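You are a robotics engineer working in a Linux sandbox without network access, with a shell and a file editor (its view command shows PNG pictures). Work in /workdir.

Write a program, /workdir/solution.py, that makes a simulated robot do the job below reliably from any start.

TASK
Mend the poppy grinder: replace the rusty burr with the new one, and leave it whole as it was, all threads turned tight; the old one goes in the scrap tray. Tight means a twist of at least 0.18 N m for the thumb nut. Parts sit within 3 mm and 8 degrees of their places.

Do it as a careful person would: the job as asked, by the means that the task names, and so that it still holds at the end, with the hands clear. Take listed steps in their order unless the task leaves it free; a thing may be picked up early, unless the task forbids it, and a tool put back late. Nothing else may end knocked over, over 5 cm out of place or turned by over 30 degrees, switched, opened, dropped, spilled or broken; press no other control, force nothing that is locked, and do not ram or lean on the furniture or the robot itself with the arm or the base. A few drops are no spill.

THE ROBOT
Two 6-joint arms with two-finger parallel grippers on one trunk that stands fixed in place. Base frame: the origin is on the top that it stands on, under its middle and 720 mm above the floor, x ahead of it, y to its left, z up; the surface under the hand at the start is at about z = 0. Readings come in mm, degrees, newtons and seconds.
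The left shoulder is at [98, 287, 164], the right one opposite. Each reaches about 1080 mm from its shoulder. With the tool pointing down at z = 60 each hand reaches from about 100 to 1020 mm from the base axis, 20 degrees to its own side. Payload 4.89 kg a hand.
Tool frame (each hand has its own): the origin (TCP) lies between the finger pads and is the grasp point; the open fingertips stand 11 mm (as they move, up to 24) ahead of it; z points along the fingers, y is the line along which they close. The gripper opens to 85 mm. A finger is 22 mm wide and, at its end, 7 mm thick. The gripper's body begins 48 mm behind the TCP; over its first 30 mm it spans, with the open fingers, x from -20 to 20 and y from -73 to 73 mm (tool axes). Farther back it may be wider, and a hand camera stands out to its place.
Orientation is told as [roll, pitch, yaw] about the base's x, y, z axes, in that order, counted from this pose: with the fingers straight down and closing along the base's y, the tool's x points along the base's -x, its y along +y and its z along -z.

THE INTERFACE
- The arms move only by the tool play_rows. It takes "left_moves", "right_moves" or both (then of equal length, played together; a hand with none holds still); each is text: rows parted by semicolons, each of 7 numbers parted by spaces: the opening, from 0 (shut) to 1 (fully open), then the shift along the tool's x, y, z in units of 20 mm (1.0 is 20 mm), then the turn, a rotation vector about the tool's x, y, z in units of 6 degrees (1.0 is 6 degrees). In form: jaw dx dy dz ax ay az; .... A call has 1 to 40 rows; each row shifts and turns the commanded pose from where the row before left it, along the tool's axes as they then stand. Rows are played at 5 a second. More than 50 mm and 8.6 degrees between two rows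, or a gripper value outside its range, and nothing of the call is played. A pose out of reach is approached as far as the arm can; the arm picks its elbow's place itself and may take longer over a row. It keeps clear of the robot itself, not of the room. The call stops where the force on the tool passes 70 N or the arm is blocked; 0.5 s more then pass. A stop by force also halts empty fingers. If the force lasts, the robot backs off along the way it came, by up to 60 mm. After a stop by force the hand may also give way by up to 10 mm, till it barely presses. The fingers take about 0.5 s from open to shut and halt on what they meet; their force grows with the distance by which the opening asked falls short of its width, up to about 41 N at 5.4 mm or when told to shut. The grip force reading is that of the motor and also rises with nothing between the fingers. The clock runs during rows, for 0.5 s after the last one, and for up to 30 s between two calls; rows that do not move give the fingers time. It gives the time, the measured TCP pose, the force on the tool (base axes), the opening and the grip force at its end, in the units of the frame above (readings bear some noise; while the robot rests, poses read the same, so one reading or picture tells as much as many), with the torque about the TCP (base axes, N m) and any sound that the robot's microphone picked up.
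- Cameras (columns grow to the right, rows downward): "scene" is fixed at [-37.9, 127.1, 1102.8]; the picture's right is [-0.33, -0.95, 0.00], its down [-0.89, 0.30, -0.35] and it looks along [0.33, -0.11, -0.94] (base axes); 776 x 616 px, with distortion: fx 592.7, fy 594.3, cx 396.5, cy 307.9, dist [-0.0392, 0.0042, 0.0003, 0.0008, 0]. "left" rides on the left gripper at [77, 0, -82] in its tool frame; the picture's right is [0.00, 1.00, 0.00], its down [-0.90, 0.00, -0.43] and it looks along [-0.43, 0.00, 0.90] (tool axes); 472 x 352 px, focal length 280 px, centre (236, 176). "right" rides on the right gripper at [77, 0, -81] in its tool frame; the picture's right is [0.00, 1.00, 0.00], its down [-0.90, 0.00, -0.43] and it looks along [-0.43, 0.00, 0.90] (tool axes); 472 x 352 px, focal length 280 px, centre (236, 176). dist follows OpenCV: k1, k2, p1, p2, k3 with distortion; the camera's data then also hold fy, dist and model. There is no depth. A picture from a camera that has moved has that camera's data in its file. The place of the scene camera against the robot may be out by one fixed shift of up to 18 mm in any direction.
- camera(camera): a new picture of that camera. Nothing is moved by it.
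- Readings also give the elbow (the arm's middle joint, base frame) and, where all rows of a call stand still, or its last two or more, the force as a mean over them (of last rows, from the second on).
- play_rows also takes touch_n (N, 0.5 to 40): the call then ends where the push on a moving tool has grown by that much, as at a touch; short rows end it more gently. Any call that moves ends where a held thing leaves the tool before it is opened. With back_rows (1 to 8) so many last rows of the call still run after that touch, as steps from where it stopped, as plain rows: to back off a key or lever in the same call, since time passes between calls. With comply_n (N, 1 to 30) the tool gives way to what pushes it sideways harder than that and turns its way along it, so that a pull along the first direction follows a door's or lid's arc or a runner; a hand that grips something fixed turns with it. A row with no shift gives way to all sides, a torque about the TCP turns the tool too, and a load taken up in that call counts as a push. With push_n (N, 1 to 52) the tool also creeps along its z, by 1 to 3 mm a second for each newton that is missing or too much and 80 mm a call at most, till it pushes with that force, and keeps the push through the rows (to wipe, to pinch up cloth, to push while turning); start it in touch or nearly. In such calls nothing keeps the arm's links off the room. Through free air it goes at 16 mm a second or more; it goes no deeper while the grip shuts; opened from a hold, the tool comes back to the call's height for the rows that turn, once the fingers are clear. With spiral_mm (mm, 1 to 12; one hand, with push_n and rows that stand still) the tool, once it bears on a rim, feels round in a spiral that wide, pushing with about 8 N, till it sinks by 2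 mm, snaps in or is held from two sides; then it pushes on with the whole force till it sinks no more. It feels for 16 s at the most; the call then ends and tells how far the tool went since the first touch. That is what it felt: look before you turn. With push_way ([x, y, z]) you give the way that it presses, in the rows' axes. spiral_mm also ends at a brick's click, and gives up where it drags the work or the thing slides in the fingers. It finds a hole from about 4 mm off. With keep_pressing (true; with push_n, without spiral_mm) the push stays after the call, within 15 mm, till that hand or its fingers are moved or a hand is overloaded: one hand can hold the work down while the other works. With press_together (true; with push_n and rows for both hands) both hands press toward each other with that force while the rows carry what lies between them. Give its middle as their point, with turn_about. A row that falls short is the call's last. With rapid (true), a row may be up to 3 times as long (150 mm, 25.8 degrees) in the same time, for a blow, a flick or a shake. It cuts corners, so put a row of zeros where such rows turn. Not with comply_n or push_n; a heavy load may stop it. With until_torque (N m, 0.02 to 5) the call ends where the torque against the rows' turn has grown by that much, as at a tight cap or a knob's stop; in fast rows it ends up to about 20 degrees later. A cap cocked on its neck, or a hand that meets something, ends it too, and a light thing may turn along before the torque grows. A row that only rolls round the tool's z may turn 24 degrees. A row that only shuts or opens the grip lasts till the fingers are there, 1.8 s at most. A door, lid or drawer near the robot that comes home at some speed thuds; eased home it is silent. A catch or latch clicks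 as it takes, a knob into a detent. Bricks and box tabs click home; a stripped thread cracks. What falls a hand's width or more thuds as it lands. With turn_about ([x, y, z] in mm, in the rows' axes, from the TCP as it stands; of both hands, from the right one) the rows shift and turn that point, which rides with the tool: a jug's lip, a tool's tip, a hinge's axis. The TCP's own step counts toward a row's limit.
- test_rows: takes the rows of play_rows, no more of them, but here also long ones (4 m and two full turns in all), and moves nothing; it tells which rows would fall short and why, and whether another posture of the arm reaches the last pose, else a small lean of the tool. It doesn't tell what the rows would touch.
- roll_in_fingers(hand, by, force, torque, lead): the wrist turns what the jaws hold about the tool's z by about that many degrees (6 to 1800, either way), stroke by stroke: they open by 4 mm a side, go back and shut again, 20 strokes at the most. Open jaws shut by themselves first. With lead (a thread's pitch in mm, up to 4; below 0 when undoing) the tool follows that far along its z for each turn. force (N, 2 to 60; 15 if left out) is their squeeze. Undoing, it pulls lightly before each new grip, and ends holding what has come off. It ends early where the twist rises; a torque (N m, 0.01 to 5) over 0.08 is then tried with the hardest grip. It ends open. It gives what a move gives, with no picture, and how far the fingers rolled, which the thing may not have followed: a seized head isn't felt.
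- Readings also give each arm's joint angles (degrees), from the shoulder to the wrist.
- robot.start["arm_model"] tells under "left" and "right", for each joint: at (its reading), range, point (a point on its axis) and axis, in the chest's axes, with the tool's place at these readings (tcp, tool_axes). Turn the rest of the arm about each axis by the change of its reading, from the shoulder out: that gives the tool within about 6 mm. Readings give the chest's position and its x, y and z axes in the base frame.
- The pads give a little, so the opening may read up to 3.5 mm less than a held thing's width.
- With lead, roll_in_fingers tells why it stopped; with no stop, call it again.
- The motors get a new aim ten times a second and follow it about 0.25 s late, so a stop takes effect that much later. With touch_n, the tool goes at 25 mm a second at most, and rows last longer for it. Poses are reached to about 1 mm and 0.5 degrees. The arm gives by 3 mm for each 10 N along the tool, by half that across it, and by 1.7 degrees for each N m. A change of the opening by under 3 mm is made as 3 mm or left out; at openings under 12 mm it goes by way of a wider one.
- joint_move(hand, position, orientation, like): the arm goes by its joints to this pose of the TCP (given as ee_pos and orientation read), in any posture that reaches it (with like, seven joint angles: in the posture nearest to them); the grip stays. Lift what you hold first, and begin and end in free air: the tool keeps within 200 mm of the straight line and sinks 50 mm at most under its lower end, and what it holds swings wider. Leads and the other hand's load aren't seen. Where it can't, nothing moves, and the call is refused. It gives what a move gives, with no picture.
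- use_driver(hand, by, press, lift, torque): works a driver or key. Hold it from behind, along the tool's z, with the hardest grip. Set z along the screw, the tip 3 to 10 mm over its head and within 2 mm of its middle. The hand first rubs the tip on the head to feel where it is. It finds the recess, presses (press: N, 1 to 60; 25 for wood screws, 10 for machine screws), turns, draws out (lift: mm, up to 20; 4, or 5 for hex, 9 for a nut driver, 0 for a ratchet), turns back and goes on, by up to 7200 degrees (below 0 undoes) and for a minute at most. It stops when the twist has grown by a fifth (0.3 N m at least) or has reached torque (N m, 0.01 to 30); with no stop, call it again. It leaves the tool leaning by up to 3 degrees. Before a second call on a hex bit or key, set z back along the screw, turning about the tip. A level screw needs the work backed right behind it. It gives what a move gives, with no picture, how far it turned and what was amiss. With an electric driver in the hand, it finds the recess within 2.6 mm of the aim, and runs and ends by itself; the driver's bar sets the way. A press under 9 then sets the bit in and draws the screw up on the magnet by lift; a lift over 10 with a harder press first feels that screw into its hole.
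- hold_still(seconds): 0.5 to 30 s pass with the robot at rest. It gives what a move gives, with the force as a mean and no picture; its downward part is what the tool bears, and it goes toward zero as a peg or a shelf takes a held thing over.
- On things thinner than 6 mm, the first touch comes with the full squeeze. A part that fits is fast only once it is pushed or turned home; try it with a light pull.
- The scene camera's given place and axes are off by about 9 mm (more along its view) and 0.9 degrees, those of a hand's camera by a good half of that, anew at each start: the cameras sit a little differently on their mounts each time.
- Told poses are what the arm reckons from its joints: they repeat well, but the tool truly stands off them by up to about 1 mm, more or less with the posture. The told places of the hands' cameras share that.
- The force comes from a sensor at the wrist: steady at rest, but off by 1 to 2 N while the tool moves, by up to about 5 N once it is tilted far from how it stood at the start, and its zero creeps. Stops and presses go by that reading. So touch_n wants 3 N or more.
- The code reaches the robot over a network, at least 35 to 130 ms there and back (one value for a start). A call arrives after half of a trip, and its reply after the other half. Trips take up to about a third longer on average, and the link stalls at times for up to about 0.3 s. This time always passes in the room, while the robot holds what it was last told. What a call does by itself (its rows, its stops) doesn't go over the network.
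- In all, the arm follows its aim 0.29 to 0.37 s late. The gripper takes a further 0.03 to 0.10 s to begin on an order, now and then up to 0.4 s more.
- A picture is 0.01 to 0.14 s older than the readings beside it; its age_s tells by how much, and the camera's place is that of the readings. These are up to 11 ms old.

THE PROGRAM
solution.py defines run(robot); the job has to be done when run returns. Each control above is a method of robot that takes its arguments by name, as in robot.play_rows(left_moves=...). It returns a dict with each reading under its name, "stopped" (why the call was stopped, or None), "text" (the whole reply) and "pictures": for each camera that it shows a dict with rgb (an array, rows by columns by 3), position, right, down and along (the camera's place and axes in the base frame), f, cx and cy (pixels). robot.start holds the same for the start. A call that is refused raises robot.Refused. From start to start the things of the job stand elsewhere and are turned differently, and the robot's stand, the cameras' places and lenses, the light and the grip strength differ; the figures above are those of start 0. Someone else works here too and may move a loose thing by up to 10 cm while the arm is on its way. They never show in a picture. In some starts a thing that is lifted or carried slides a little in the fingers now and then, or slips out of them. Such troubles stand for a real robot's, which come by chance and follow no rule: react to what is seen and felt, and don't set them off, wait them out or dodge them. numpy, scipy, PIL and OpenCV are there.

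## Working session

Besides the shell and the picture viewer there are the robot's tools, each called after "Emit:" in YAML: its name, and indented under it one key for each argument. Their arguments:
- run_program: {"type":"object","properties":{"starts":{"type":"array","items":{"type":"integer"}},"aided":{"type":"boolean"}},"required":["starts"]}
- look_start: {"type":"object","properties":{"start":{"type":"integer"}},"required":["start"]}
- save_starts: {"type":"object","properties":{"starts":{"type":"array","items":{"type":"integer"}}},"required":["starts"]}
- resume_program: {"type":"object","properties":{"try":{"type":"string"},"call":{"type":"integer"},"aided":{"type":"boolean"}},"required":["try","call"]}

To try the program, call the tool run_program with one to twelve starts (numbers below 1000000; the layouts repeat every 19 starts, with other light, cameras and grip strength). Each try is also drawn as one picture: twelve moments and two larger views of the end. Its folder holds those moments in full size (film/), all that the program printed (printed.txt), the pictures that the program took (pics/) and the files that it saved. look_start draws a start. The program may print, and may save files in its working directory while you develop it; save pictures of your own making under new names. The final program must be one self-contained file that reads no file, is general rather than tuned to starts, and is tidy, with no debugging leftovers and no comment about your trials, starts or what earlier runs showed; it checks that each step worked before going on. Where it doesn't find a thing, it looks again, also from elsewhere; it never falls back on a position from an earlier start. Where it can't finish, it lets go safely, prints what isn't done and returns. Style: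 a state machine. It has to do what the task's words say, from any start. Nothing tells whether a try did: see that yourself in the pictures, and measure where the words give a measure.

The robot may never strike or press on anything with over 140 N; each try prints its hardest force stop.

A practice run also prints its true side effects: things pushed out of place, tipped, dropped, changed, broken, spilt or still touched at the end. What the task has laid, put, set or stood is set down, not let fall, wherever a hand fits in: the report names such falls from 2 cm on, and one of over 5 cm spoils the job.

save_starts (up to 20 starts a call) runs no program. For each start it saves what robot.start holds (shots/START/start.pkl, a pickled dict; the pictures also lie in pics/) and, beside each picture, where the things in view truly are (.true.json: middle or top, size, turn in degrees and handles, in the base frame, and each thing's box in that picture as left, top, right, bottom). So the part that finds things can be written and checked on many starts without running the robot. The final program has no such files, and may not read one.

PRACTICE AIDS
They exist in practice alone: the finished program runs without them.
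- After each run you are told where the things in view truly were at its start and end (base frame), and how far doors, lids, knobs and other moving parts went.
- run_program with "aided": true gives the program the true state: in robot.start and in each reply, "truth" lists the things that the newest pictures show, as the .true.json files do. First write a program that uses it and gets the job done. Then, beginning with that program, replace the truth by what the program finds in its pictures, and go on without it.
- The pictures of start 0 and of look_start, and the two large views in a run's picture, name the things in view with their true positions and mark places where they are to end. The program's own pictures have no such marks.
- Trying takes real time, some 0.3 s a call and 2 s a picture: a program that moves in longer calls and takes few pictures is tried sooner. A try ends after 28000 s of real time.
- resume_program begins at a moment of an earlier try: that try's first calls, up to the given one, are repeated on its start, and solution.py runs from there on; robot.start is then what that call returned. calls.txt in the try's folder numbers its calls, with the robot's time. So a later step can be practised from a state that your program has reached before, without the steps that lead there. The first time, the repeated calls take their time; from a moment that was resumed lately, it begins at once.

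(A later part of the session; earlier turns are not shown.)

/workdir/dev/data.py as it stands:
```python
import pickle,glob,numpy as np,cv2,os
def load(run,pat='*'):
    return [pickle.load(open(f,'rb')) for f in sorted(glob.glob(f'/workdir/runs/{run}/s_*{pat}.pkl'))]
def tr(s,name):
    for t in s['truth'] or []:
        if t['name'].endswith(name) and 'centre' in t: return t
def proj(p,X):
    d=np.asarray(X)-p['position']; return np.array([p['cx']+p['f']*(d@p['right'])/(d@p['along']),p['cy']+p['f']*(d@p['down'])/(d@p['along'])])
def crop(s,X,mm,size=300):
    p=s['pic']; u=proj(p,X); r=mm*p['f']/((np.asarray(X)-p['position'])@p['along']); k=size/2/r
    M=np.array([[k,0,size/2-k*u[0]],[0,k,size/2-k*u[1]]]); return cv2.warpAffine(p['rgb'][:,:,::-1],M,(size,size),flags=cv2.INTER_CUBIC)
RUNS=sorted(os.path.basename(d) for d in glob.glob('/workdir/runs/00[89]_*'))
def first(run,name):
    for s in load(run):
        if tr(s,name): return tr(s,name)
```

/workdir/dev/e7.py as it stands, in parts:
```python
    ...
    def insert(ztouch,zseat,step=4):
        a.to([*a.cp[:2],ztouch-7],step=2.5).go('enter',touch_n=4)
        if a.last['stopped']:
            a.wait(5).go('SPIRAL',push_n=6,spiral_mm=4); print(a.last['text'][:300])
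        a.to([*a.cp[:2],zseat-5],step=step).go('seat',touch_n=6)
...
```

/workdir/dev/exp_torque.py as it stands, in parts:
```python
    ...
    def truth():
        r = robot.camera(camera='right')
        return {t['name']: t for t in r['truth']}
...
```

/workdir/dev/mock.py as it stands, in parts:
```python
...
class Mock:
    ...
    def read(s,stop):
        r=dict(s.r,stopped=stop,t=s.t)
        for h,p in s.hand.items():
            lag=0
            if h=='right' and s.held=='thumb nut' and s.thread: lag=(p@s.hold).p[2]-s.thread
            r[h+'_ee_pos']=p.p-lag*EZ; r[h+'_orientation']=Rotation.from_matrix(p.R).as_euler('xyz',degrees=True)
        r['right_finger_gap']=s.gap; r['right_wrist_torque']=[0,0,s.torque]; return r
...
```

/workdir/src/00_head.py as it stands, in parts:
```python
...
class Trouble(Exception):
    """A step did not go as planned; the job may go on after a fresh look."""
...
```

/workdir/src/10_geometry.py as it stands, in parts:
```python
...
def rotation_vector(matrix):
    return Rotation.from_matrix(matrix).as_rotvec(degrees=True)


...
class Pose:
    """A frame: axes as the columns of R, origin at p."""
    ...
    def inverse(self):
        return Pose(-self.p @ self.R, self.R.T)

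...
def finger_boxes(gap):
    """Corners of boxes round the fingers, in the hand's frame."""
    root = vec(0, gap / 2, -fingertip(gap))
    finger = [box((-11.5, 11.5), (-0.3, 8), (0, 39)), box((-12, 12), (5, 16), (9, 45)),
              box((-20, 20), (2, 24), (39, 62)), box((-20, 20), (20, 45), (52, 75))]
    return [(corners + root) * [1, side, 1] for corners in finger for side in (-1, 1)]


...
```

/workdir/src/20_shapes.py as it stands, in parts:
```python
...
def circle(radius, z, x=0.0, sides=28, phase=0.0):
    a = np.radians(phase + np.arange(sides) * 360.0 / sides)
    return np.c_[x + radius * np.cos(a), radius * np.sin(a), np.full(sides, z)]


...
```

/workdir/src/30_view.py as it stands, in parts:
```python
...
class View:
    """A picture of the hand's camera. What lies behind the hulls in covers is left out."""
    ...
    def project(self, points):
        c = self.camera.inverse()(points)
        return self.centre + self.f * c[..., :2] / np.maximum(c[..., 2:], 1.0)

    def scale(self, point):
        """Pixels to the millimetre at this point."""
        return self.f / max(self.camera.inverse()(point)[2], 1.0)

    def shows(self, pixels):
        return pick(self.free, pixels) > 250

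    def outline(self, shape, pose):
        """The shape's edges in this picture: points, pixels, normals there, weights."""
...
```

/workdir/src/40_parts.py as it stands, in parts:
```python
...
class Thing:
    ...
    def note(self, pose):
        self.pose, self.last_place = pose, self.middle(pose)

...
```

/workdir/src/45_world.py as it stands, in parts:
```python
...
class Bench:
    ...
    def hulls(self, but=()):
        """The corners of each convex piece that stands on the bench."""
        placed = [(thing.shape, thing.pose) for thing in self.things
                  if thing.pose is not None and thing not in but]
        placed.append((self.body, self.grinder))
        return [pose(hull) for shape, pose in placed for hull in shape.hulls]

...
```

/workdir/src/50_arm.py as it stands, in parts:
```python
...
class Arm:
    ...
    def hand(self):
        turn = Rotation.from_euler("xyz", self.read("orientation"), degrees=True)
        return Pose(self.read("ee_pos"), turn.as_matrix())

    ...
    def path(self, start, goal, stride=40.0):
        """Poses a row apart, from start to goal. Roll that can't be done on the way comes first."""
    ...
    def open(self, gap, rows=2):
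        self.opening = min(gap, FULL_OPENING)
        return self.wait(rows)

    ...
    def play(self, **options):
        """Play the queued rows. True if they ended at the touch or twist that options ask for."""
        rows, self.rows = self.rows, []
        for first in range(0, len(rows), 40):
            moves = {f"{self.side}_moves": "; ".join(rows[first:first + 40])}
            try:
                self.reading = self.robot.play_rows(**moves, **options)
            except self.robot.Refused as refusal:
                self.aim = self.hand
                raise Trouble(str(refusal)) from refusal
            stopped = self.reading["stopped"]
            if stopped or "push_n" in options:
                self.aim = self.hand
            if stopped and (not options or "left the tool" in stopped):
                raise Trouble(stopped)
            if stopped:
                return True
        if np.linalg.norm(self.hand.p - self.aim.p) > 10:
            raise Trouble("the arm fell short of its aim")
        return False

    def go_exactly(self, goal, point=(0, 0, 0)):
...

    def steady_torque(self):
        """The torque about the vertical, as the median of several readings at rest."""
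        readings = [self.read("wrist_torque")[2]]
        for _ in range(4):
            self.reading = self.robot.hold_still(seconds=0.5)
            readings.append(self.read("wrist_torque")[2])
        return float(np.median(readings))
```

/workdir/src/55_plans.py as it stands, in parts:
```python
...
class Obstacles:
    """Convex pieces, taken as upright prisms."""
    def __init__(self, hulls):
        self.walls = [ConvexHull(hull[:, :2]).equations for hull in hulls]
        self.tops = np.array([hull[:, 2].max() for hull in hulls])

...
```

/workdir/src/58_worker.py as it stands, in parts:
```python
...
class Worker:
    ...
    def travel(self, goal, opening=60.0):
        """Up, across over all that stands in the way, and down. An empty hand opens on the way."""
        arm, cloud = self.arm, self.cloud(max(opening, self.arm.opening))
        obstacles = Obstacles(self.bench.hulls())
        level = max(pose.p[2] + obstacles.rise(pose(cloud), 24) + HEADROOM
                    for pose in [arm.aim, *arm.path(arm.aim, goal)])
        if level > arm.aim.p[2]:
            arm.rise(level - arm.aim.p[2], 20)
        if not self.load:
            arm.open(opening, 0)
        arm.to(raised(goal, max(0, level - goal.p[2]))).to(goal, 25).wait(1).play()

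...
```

```bash
cd /workdir && cat dev/vis.py | head -40; grep -n -E 'shot|thumb nut' runs/010_start17/log.txt | sed -n '1,200p' | grep -B1 -E '(spot|refine).*thumb' | grep -v '^--' | cut -c1-120
```

```text
import sys,glob; sys.path.insert(0,'/workdir/dev')
from data import *; from mont import mont
for f in sorted(glob.glob('/workdir/src/[0-9]*.py')): exec(compile(open(f).read(),f,'exec'))
def mk(s,lens): 
    h=Pose(s['pos'],s['R']@FINGERS_DOWN); v=View(s['pic'],h,[h(c) for c in finger_boxes(s['gap'])],lens); v.s=s; return v
def draw(v,items,X=None,mm=60,size=450,mask=False):
    rgb=v.rgb[:,:,::-1].copy()
    if mask: rgb[v.free==0]=rgb[v.free==0]//2+np.array([90,0,0],np.uint8)
    if X is None: k=size/472; u=np.array([236,176.]); W,H=size,int(size*352/472)
    else: u=v.project(X); k=size/2/(mm*v.scale(X)); W=H=size
    M=np.array([[k,0,W/2-k*u[0]],[0,k,H/2-k*u[1]]]); im=cv2.warpAffine(rgb,M,(W,H),flags=cv2.INTER_CUBIC)
    for sh,po in items:
        _,px,_,_=v.outline(sh,po)
        if len(px)==0: continue
        for p,ok in zip(px,v.shows(px)):
            q=M@np.append(p,1); cv2.circle(im,tuple(np.round(q*16).astype(int)),16,(0,255,0) if ok else (0,0,255),-1,cv2.LINE_AA,4)
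    return im
def lens_of(r):
    c=pickle.load(open('/workdir/tmp/cal.pkl','rb'))[r]; l=Lens(); l.offset=Pose(c[0],c[1]); b=Bench(); b.grinder=post_of(r); b.lens=l; b.learn_colour_cast(mk(load(r,"ov0")[0],l)); return l
def post_of(r):
    c=pickle.load(open('/workdir/tmp/cal.pkl','rb'))[r]; return standing(c[2],c[3])
NAMES={'thumb nut':'nut','thrust collar':'collar','poppy grinder crank':'crank','rusty burr':'old_burr','new burr':'new_burr','scrap tray':'tray'}
def true_pose(t):
    c=np.array(t['centre']); z=t['foot_top_z'][0]
    if 'crank' in t['name']: c=c-41.3*towards(t['yaw'])
    return standing(at_height(c,z),t['yaw'])
def bench_of(r):
    b=Bench(); b.grinder=post_of(r); b.lens=lens_of(r); return b
def know(b,s):
    for t in s['truth']:
        if t['name'] in NAMES and 'centre' in t: getattr(b,NAMES[t['name']]).pose=true_pose(t)
51: 35   shot 8
52:       spot_in_hand thumb nut 264.5 62.2 126.6 yaw -96.8 tilt 0.8 s 0.72 e 0.57 c 0.97 v 0.67 err 0.5 0.1 0.7 0.0s
56: 37   shot 9
57:       spot_in_hand thumb nut 376.1 48.3 42.3 yaw 83.2 tilt 0.9 s 0.72 e 0.57 c 0.97 v 0.66 err 0.2 0.4 0.4 0.0s
63: 42   shot 10
64:       spot thumb nut 375.8 48.8 12.0 yaw -0.0 tilt 0.0 s 0.81 e 0.68 c 1.00 v 1.00 err -0.2 0.8 0.1 0.1s
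227:144   shot 37
228:       spot thumb nut 375.7 48.9 12.0 yaw 0.0 tilt 0.0 s 0.74 e 0.68 c 0.84 v 1.00 err -0.3 0.9 0.1 0.0s
230:146   shot 38
231:       refine thumb nut 375.8 48.8 12.0 yaw -0.0 tilt 0.0 s 0.77 e 0.66 c 0.92 v 1.00 err -0.2 0.8 0.1 0.0s
238:152   shot 39
239:       spot_in_hand thumb nut 375.8 49.2 26.6 yaw -0.2 tilt 0.7 s 0.77 e 0.63 c 0.99 v 0.74 err -0.1 0.2 -0.3 0.0s
248:156   shot 40
249:       spot thumb nut 331.1 32.5 27.1 yaw 179.1 tilt 86.9 s 0.40 e 0.24 c 0.76 v 1.00 err -91.0 44.6 7.6 0.1s
251:158   shot 41
252:       spot thumb nut 411.8 -12.4 12.0 yaw 0.0 tilt 0.0 s 0.72 e 0.62 c 0.86 v 1.00 err -2.2 -0.4 0.1 0.2s
254:160   shot 42
255:       spot thumb nut 413.6 -12.7 12.0 yaw 0.0 tilt 0.0 s 0.72 e 0.59 c 0.92 v 1.00 err -0.4 -0.7 0.1 0.1s
257:162   shot 43
258:       refine thumb nut 413.7 -12.0 12.0 yaw 0.0 tilt 0.0 s 0.63 e 0.44 c 0.92 v 1.00 err -0.3 -0.0 0.1 0.0s
266:169   shot 44
267:       spot_in_hand thumb nut 413.6 -11.9 23.1 yaw -0.1 tilt 0.4 s 0.66 e 0.47 c 0.95 v 0.75 err -0.4 0.1 -3.8 0.0s
271:171   shot 45
272:       spot_in_hand thumb nut 263.8 62.1 125.8 yaw -150.8 tilt 1.0 s 0.67 e 0.47 c 0.98 v 0.75 err 0.8 -0.0 -4.1 0.0
336:226   shot 47
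337:       spot_on_post thumb nut 264.3 62.1 97.9 yaw -96.3 tilt 0.2 s 0.75 e 0.58 c 1.00 v 1.00 err 0.3 0.2 -4.0 0.0s
```

```bash
cd /workdir && cat > dev/v2.py <<'E'
"""Helpers for the v_NNN.pkl shots of the dev wrapper."""
import sys,glob,pickle; sys.path.insert(0,'/workdir/dev')
from mont import mont
for f in sorted(glob.glob('/workdir/src/[0-9]*.py')): exec(compile(open(f).read(),f,'exec'))
def P(t): return None if t is None else Pose(t[0],t[1])
def shot(run,n):
    d=pickle.load(open('/workdir/runs/%s/v_%03d.pkl'%(run,n),'rb'))
    pic=dict(d['pic']); pic['rgb']=cv2.imdecode(pic['rgb'],1)
    b=Bench(); b.lens.offset=P(d['lens'][0]); b.lens.gain=d['lens'][1]; b.grinder=P(d['grinder']); b.board=P(d.get('board') or d['grinder'])
    for t,p in zip(b.things,d['poses']):
        if p is not None: t.note(P(p))
    h=P(d['hand']); v=View(pic,h,[h(c) for c in finger_boxes(d['gap'])],b.lens); v.d=d
    v.truth={t['name']:t for t in d['truth'] or [] if 'centre' in t}
    return b,v
def draw(v,items,X=None,mm=60,size=450,mask=False):
    rgb=v.rgb[:,:,::-1].copy()
    if mask: rgb[v.free==0]=rgb[v.free==0]//2+np.array([90,0,0],np.uint8)
    if X is None: k=size/472; u=np.array([236,176.]); W,H=size,int(size*352/472)
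    else: X=np.array(X,float); u=v.project(X); k=size/2/(mm*v.scale(X)); W=H=size
    M=np.array([[k,0,W/2-k*u[0]],[0,k,H/2-k*u[1]]]); im=cv2.warpAffine(rgb,M,(W,H),flags=cv2.INTER_CUBIC)
    for sh,po in items:
        _,px,_,_=v.outline(sh,po)
        if len(px)==0: continue
        for p,ok in zip(px,v.shows(px)):
            q=M@np.append(p,1); cv2.circle(im,tuple(np.round(q*16).astype(int)),16,(0,255,0) if ok else (0,0,255),-1,cv2.LINE_AA,4)
    return im
E
cat dev/mont.py; cat > tmp/u1.py <<'E'
import sys; sys.path.insert(0,'/workdir/dev')
from v2 import *
ims=[]
for n in (37,38,39,47,42,43,44,45):
    b,v=shot('010_start17',n); c=v.truth['thumb nut']['centre']
    im=draw(v,[],c,26,330); ims.append((np.clip((im/255.)**0.55*255,0,255)).astype(np.uint8))
b,v=shot('010_start0',0+45)
cv2.imwrite('/workdir/tmp/a.png',np.vstack([np.hstack(ims[:4]),np.hstack(ims[4:])]))
E
python3 tmp/u1.py
```

```text
import sys,cv2,numpy as np,os
def mont(files,out,cols=3,scale=1.0,crop=None):
    ims=[]
    for f in files:
        im=cv2.imread(f) if isinstance(f,str) else f
        if crop: im=im[crop[1]:crop[3],crop[0]:crop[2]]
        im=cv2.resize(im,None,fx=scale,fy=scale,interpolation=cv2.INTER_CUBIC if scale>1 else cv2.INTER_AREA)
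        if isinstance(f,str): cv2.putText(im,os.path.basename(f)[:-4],(4,16),0,.55,(0,0,255),2)
        ims.append(im)
    h=max(i.shape[0] for i in ims); w=max(i.shape[1] for i in ims)
    rows=(len(ims)+cols-1)//cols
    c=np.zeros((rows*h,cols*w,3),np.uint8)
    for j,im in enumerate(ims): c[(j//cols)*h:(j//cols)*h+im.shape[0],(j%cols)*w:(j%cols)*w+im.shape[1]]=im
    cv2.imwrite(out,c)
if __name__=='__main__':
    mont(sys.argv[4:],sys.argv[1],int(sys.argv[2]),float(sys.argv[3]))
```

View /workdir/tmp/a.png

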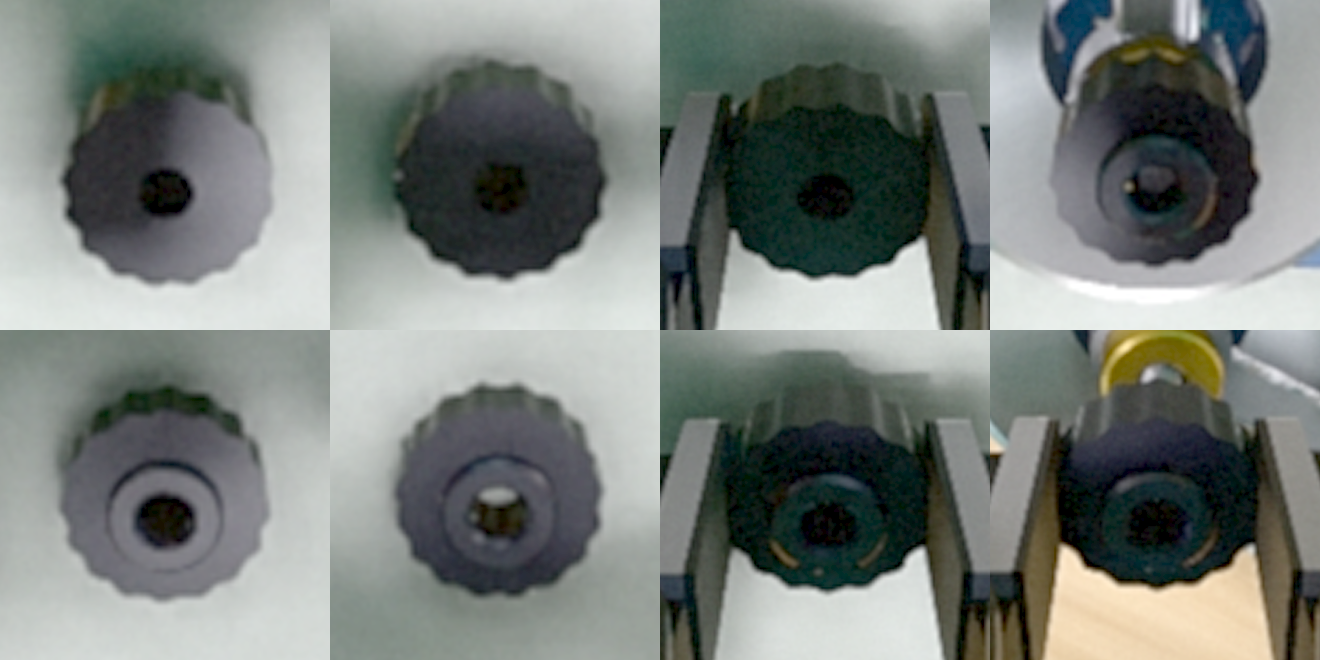

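```bash
cd /workdir && ls runs | sed 's/_.*//' | sort | uniq -c; grep -l -E 'left the tool|slipped' runs/*/log.txt runs/*/printed.txt 2>/dev/null | cut -d/ -f2 | sort -u | tr '\n' ' '; echo; for f in $(grep -l -E 'left the tool' runs/*/log.txt); do grep -H -B1 -E 'left the tool' $f | grep -v '!!' | cut -c6-150 | sed 's/log.txt//'; done | head -70
```

```text
      1 002
      1 003
      1 004
      1 005
      1 006
      3 007
      4 008
     12 009
     10 010
      5 011
009_start4 010_start17 010_start4 010_start6 
009_start4/-      # new burr 276.0 310.0 31.0 yaw -129.0 tilt 22 [-3.0, 64.0]
009_start4/:carry          132.4 301.4 263.1 116.8 | -12.9 -0.1 -1.9 | e -34.6 79.3 41.8 | F 1.2 0.5 0.0 | T -0.08 0.19 -0.02 | g 0.0 27.5

009_start4/-righ
009_start4/:ERR STOPPED stopped in row 4 (right hand): the held thing left the tool; the commanded pose is now the measured one
010_start17/-== put_aside crank
010_start17/: 66 149.2 r13 442.5 -22.3 75.6 | -0.4 -0.2 -0.3 | F -0.1 0.0 0.2 | Tz 0.0 | g 0.0  the held thing left the tool; the comman  

010_start17/-== mount thumb nut
010_start17/:153 278.8 r18 322.5 54.9 150.4 | -0.3 0.1 -163.7 | F 0.3 -0.5 0.2 | Tz -0.01 | g 0.0  the held thing left the tool; the comma
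010_start4/- 76 162.6 r1  242.5 72.3 102.1 | 0.0 -0.1 117.2 | F -0.4 -0.6 0.6 | Tz 0.01 | g 16.0    
010_start4/: 77 164.6 r10 242.5 72.2 169.3 | -0.2 -0.2 117.2 | F -0.2 -0.4 0.2 | Tz 0.0 | g 0.0  the held thing left the tool; the comman 

010_start4/-== mount crank
010_start4/:144 257.2 r16 420.7 -20.1 105.8 | 0.0 -0.5 0.7 | F -0.2 -0.9 -0.4 | Tz 0.0 | g 0.0  the held thing left the tool; the comman  

010_start4/-== mount collar
010_start4/:176 306.1 r14 341.9 63.5 150.9 | 0.0 -0.2 -29.5 | F -0.4 -0.6 -0.8 | Tz 0.0 | g 0.0  the held thing left the tool; the comman 
010_start6/-306 502.0 r3  162.4 101.1 126.9 | 0.0 -0.2 -92.1 | F -3.1 -2.2 1.7 | Tz 0.18 | g 29.9    
010_start6/:307 506.0 r18 161.3 99.1 126.1 | 0.1 -0.4 -136.1 | F -2.1 -0.2 0.4 | Tz -0.04 | g 0.0  the held thing left the tool; the comma
```

```bash
cd /workdir && cp -r src tmp/src_010 && python3 - <<'E'
import re
def sub(f, a, b, n=1):
    s=open(f).read(); assert s.count(a)>=1, (f,a); assert n!=1 or s.count(a)==1, (f,a,s.count(a)); open(f,'w').write(s.replace(a,b))
# --- arm
f='src/50_arm.py'
sub(f,'''        if np.linalg.norm(self.hand.p - self.aim.p) > 10:
            raise Trouble("the arm fell short of its aim")
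        return False
''','''        if np.linalg.norm(self.hand.p - self.aim.p) > 12:
            self.aim = self.hand
            raise Trouble("the arm fell short of its aim")
        return False

    def take_bearings(self):
        """In free air the hand is where it was told to be; set aim right if it has drifted."""
        drift = self.aim.inverse() @ self.hand
        if np.linalg.norm(drift.p) > 2.5 or np.linalg.norm(rotation_vector(drift.R)) > 0.8:
            self.aim = self.hand
''')
s=open(f).read(); i=s.index('    def steady_torque')
open(f,'w').write(s[:i]+'''    def twist_tight(self, torque, lead):
        """Turn what lies between the fingers clockwise. True if the twist rose to this torque."""
        try:
            self.reading = self.robot.roll_in_fingers(hand=self.side, by=360, torque=torque, lead=lead)
        except self.robot.Refused as refusal:
            raise Trouble(str(refusal)) from refusal
        self.aim, self.opening = self.hand, self.gap
        return "the torque asked for" in (self.reading["stopped"] or "")


''')
sub('src/58_worker.py','''        obstacles = Obstacles(self.bench.hulls())
        level = max(''','''        obstacles = Obstacles(self.bench.hulls())
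        arm.take_bearings()
        level = max(''')
sub('src/55_plans.py','ConvexHull(hull[:, :2]).equations','ConvexHull(hull[:, :2], qhull_options="QJ").equations')
E
grep -n "roll_in\|stopped" runs/011_start6/calls.txt | head -3; cat dev/mock.py | head -80
```

```text
61:61 100.0 s roll_in_fingers
65:65 114.8 s roll_in_fingers
69:69 128.3 s roll_in_fingers
"""Kinematic stand-in for the robot and the vision, to shake out the logic offline."""
import sys,glob,pickle,time
for f in sorted(glob.glob('/workdir/src/[0-9]*.py')): exec(compile(open(f).read(),f,'exec'))
class Mock:
    class Refused(Exception): pass
    def __init__(s,k,post,g,tray,new,tilt=0):
        s.start=pickle.load(open(f'/workdir/shots/{k}/start.pkl','rb')); s.r=dict(s.start); s.t=0; s.calls=0; s.shots=0
        s.hand={h:Arm(s,h).hand for h in('left','right')}; s.gap=85.; s.G=standing((*post,0),g); s.held=None
        s.P={'rusty burr':s.G@Pose((0,0,39)),'crank':s.G@Pose((0,0,77)),'collar':s.G@Pose((0,0,89)),'thumb nut':s.G@Pose((0,0,102)),
             'scrap tray':s.G@Pose((*tray,12)),'new burr':s.G@Pose((*new,12 if not tilt else 3),rotation(EY*-tilt)@about_z(17))}
        s.thread=102.; s.b=Bench(); s.b.grinder=s.G; s.T={t.name:t for t in s.b.things}; s.torque=0; s.maxtw=0; s.hook=None
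    def camera(s,camera):
        s.shots+=1; h=s.hand['right']; return {'pictures':{'right':dict(rgb=np.zeros((36,48,3),np.uint8),f=28.,cx=24,cy=18,position=h(CAMERA),right=h.R[:,1]*-1,down=h.R@[-.9,0,-.43],along=h.R@[.43,0,-.9])}}
    def hold_still(s,seconds): s.t+=seconds; return s.read(None)
    def read(s,stop):
        r=dict(s.r,stopped=stop,t=s.t)
        for h,p in s.hand.items():
            lag=0
            if h=='right' and s.held=='thumb nut' and s.thread: lag=(p@s.hold).p[2]-s.thread
            r[h+'_ee_pos']=p.p-lag*EZ; r[h+'_orientation']=Rotation.from_matrix(p.R).as_euler('xyz',degrees=True)
        r['right_finger_gap']=s.gap; r['right_wrist_torque']=[0,0,s.torque]; return r
    def play_rows(s,touch_n=0,until_torque=0,push_n=0,spiral_mm=0,**k):
        (key,text),=k.items(); h=key[:-6]; rows=[np.array(r.split(),float) for r in text.split(';')]; assert 1<=len(rows)<=40; s.calls+=1; s.t+=.5
        for r in rows:
            d=r[1:4]*20; w=r[4:]*6; s.t+=.2
            assert np.linalg.norm(d)<=50 and (np.linalg.norm(w)<=8.6 or (np.abs(w[:2]).max()<1e-4 and np.linalg.norm(d)<1e-3 and abs(w[2])<=24)),r
            old=s.hand[h]; s.hand[h]=H=old@Pose(FINGERS_DOWN@d,rotation(FINGERS_DOWN@w))
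            if h=='left': continue
            a=Arm(s,h); s.maxtw=max(s.maxtw,abs(a.twist(H)))
            if r[0]>0:
                if s.held and not (s.held=='thumb nut' and s.thread):
                    P=s.P[s.held]
                    if P.tilt<10: s.P[s.held]=standing(P.p,P.yaw)
                s.gap=r[0]*85; s.held=None; s.torque=0
            elif not s.held and s.gap>0:
                s.gap=0
                for n,P in sorted(s.P.items(),key=lambda e:-e[1].p[2]):
                    T=s.T[n]
                    if n=='scrap tray': continue
                    if np.linalg.norm(P((0,0,T.grip))-H.p)<5 and H.tilt<4: s.held,s.gap=n,T.width
                    elif np.linalg.norm(P(T.handle)-H((0,0,-15)))<7: s.held,s.gap=n,T.girth
                    if s.held: s.hold=H.inverse()@P; break
            if s.held=='thumb nut' and s.thread:
                s.thread-=PITCH*w[2]/360; s.P[s.held]=Pose(at_height(s.G.p,s.thread)); s.torque=max(0,102-s.thread)*1.2
                if s.thread>109.4 and w[2]<0: s.thread=None; s.hold=H.inverse()@s.P[s.held]
                if until_torque and s.torque>until_torque: return s.read('torque')
            elif s.held:
                T=s.T[s.held]; P=s.P[s.held]=H@s.hold; on=apart(P.p,s.G.p)<2
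                s.b.tray.pose=s.P['scrap tray']
                under=(T.seat+(7.4 if T.name=='thumb nut' else 0))-P.p[2] if on else s.b.ground(T.middle(P),T)-P(T.shape.corners)[:,2].min()
                if touch_n and under>0 and H.p[2]<old.p[2]: s.hand[h]=raised(H,under); s.P[s.held]=raised(P,under); return s.read('touch')
                if on and T.name=='thumb nut' and under>.5 and w[2]>0: s.thread=109.4
                if s.hook and s.hook(s): s.held=None; s.gap=0; return s.read('the held thing left the tool')
        return s.read(None)
def install(m):
    S=lambda p:Sighting(p,Support(1,1,1),1)
    Bench.spot_grinder=lambda b,v,mid:S(m.G); Bench.learn_colour_cast=lambda b,v:None
    Bench.spot=lambda b,t,v,mid,r:S(m.P[t.name]) if apart(t.middle(m.P[t.name]),mid)<r else None
    Bench.refine=lambda b,t,p,v:S(m.P[t.name]); Bench.spot_in_hand=lambda b,t,v,e:S(m.P[t.name])
    Bench.spot_on_post=lambda b,t,v,y:S(m.P[t.name]) if apart(m.P[t.name].p,m.G.p)<3 else None
    View.support=lambda v,s,p:Support(1,1,1); globals()['calibrate']=lambda s,p,v,l:p
def go(m,verbose=False):
    install(m); j=Job(m); t0=time.time()
    if verbose:
        for st in State:
            if st.name in('END','CHOOSE'): continue
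            def wrapit(f,n):
                def g(): r=f(); print('%.0f'%m.t,n,j.part and j.part.name,m.hand['right'].p.round(),round(m.hand['right'].yaw),round(m.hand['right'].tilt), (j.part and m.G.inverse()(m.P[j.part.name].p).round())); return r
                return g
            setattr(j,st.name.lower(),wrapit(getattr(j,st.name.lower()),st.name))
    j.run(); print('  t %.0f calls %d shots %d twist %.0f cpu %.1f'%(m.t,m.calls,m.shots,m.maxtw,time.time()-t0),{n:m.G.inverse()(P.p).round().tolist() for n,P in m.P.items() if n!='scrap tray'},round(m.P['crank'].yaw-m.G.yaw))
if __name__=='__main__':
    go(Mock(0,(240,40),-94,(-125,158),(-238,71),22),True)
    go(Mock(10,(293,156),-90,(-155,170),(-171,63)))
    go(Mock(14,(159,36),-93,(-219,106),(-146,-35)))
    go(Mock(17,(264,61),-96,(-218,118),(131,-43)))
```

```bash
cd /workdir && for s in 0 1 4 10 14 16 17 18 6 13; do echo "=== $s $(grep -m1 '   grinder' runs/010_start$s/log.txt)"; awk '/== mount/{f=1} /== inspect/{f=0;exit} f' runs/010_start$s/log.txt | grep -E '^== (mount|fetch|start)|push_n|touch_n=5|# crank' | sed 's/ \+/ /g' | awk '/^==/{printf "\n%s %s:", $2,$3; next} /push_n/{printf " PUSH(z=%s)", $6; next} /touch_n/{printf " down(z=%s)", $6; next} /# crank/{printf " [yaw %s t%s]", $7,$9}' | grep -E 'mount|start'; echo; done
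```

```text
=== 0    grinder 239.5 40.3 0.0 -93.8 crank -93.7 lens -4.5 2.1 -11.5 -0.4 -0.3 0.2
mount new: down(z=102.2)
mount crank: [yaw -91.0 t0] down(z=102.9) [yaw -91.0 t5]
mount collar: down(z=114.7)
mount thumb: down(z=134.4)
start_thread thumb:

=== 1    grinder 307.8 97.3 0.0 -96.9 crank -96.9 lens -4.4 4.1 -3.6 -0.3 -0.2 0.3
mount new: down(z=122.6) PUSH(z=102.3) down(z=102.5)
mount crank: [yaw -93.0 t0] down(z=102.4) [yaw -93.0 t5]
mount collar: down(z=115.0)
mount thumb: down(z=133.9)
start_thread thumb:

=== 4    grinder 242.0 72.0 0.0 -92.8 crank -92.8 lens -1.7 0.6 -6.6 0.2 0.2 0.3
mount new: down(z=121.9) PUSH(z=102.0) down(z=102.2)
mount crank:
mount crank: [yaw -89.0 t0] down(z=111.9) PUSH(z=102.4) down(z=102.4) [yaw -89.0 t5]
mount collar:
mount collar: down(z=114.7)
mount thumb: down(z=133.7)
start_thread thumb:

=== 10    grinder 292.9 156.0 0.0 -90.0 crank -89.9 lens -4.6 3.1 -4.5 -0.0 -0.0 -0.3
mount new: down(z=102.2)
mount crank: [yaw -87.0 t0] down(z=102.7) [yaw -87.0 t5]
mount collar: down(z=114.9)
mount thumb: down(z=133.9)
start_thread thumb:

=== 14    grinder 159.0 36.0 0.0 -93.1 crank -93.0 lens 1.4 -3.5 10.4 -0.5 0.4 0.9
mount new: down(z=101.6)
mount crank: [yaw -90.0 t1] down(z=102.0) [yaw -90.0 t6]
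mount collar: down(z=116.2)
mount thumb: down(z=133.8)
start_thread thumb:

=== 16    grinder 227.3 35.6 0.0 -96.5 crank -96.5 lens 0.5 -0.4 -5.2 -0.3 0.4 -0.1
mount new: down(z=102.6)
mount crank: [yaw -93.0 t0] down(z=101.8) [yaw -94.0 t5]
mount collar: down(z=118.4)
mount thumb: down(z=133.7)
start_thread thumb:

=== 17    grinder 264.3 62.1 0.0 -96.5 crank -96.3 lens -0.6 4.6 -0.0 -0.3 -0.3 0.5
mount new: down(z=101.7)
mount crank: [yaw -93.0 t0] down(z=101.8) [yaw -93.0 t5]
mount collar: down(z=114.5)
mount thumb:
mount thumb: down(z=133.5)
start_thread thumb:

=== 18    grinder 196.0 30.7 0.0 -85.0 crank -84.9 lens -0.5 6.5 0.6 -0.7 0.0 0.3
mount new: down(z=102.5)
mount crank: [yaw -83.0 t7] down(z=113.7) PUSH(z=102.2) down(z=101.8) [yaw -83.0 t5]
mount collar: down(z=115.2)
mount thumb: down(z=130.4)
start_thread thumb:

=== 6    grinder 162.7 101.0 0.0 -85.3 crank -85.2 lens 2.9 -0.1 -0.3 0.3 0.3 0.2
mount new: down(z=102.1)
mount crank: [yaw -82.0 t0] down(z=102.7) [yaw -82.0 t5]
mount collar: down(z=114.7)
mount thumb: down(z=133.8)
start_thread thumb:

=== 13    grinder 209.3 96.9 0.0 -87.3 crank -87.1 lens -1.0 -1.6 8.6 -0.5 -0.3 -0.2
mount new: down(z=101.7)
mount crank: [yaw -84.0 t0] down(z=102.5) [yaw -84.0 t5]
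mount collar: down(z=122.5)
mount thumb: down(z=134.3)
start_thread thumb:
```

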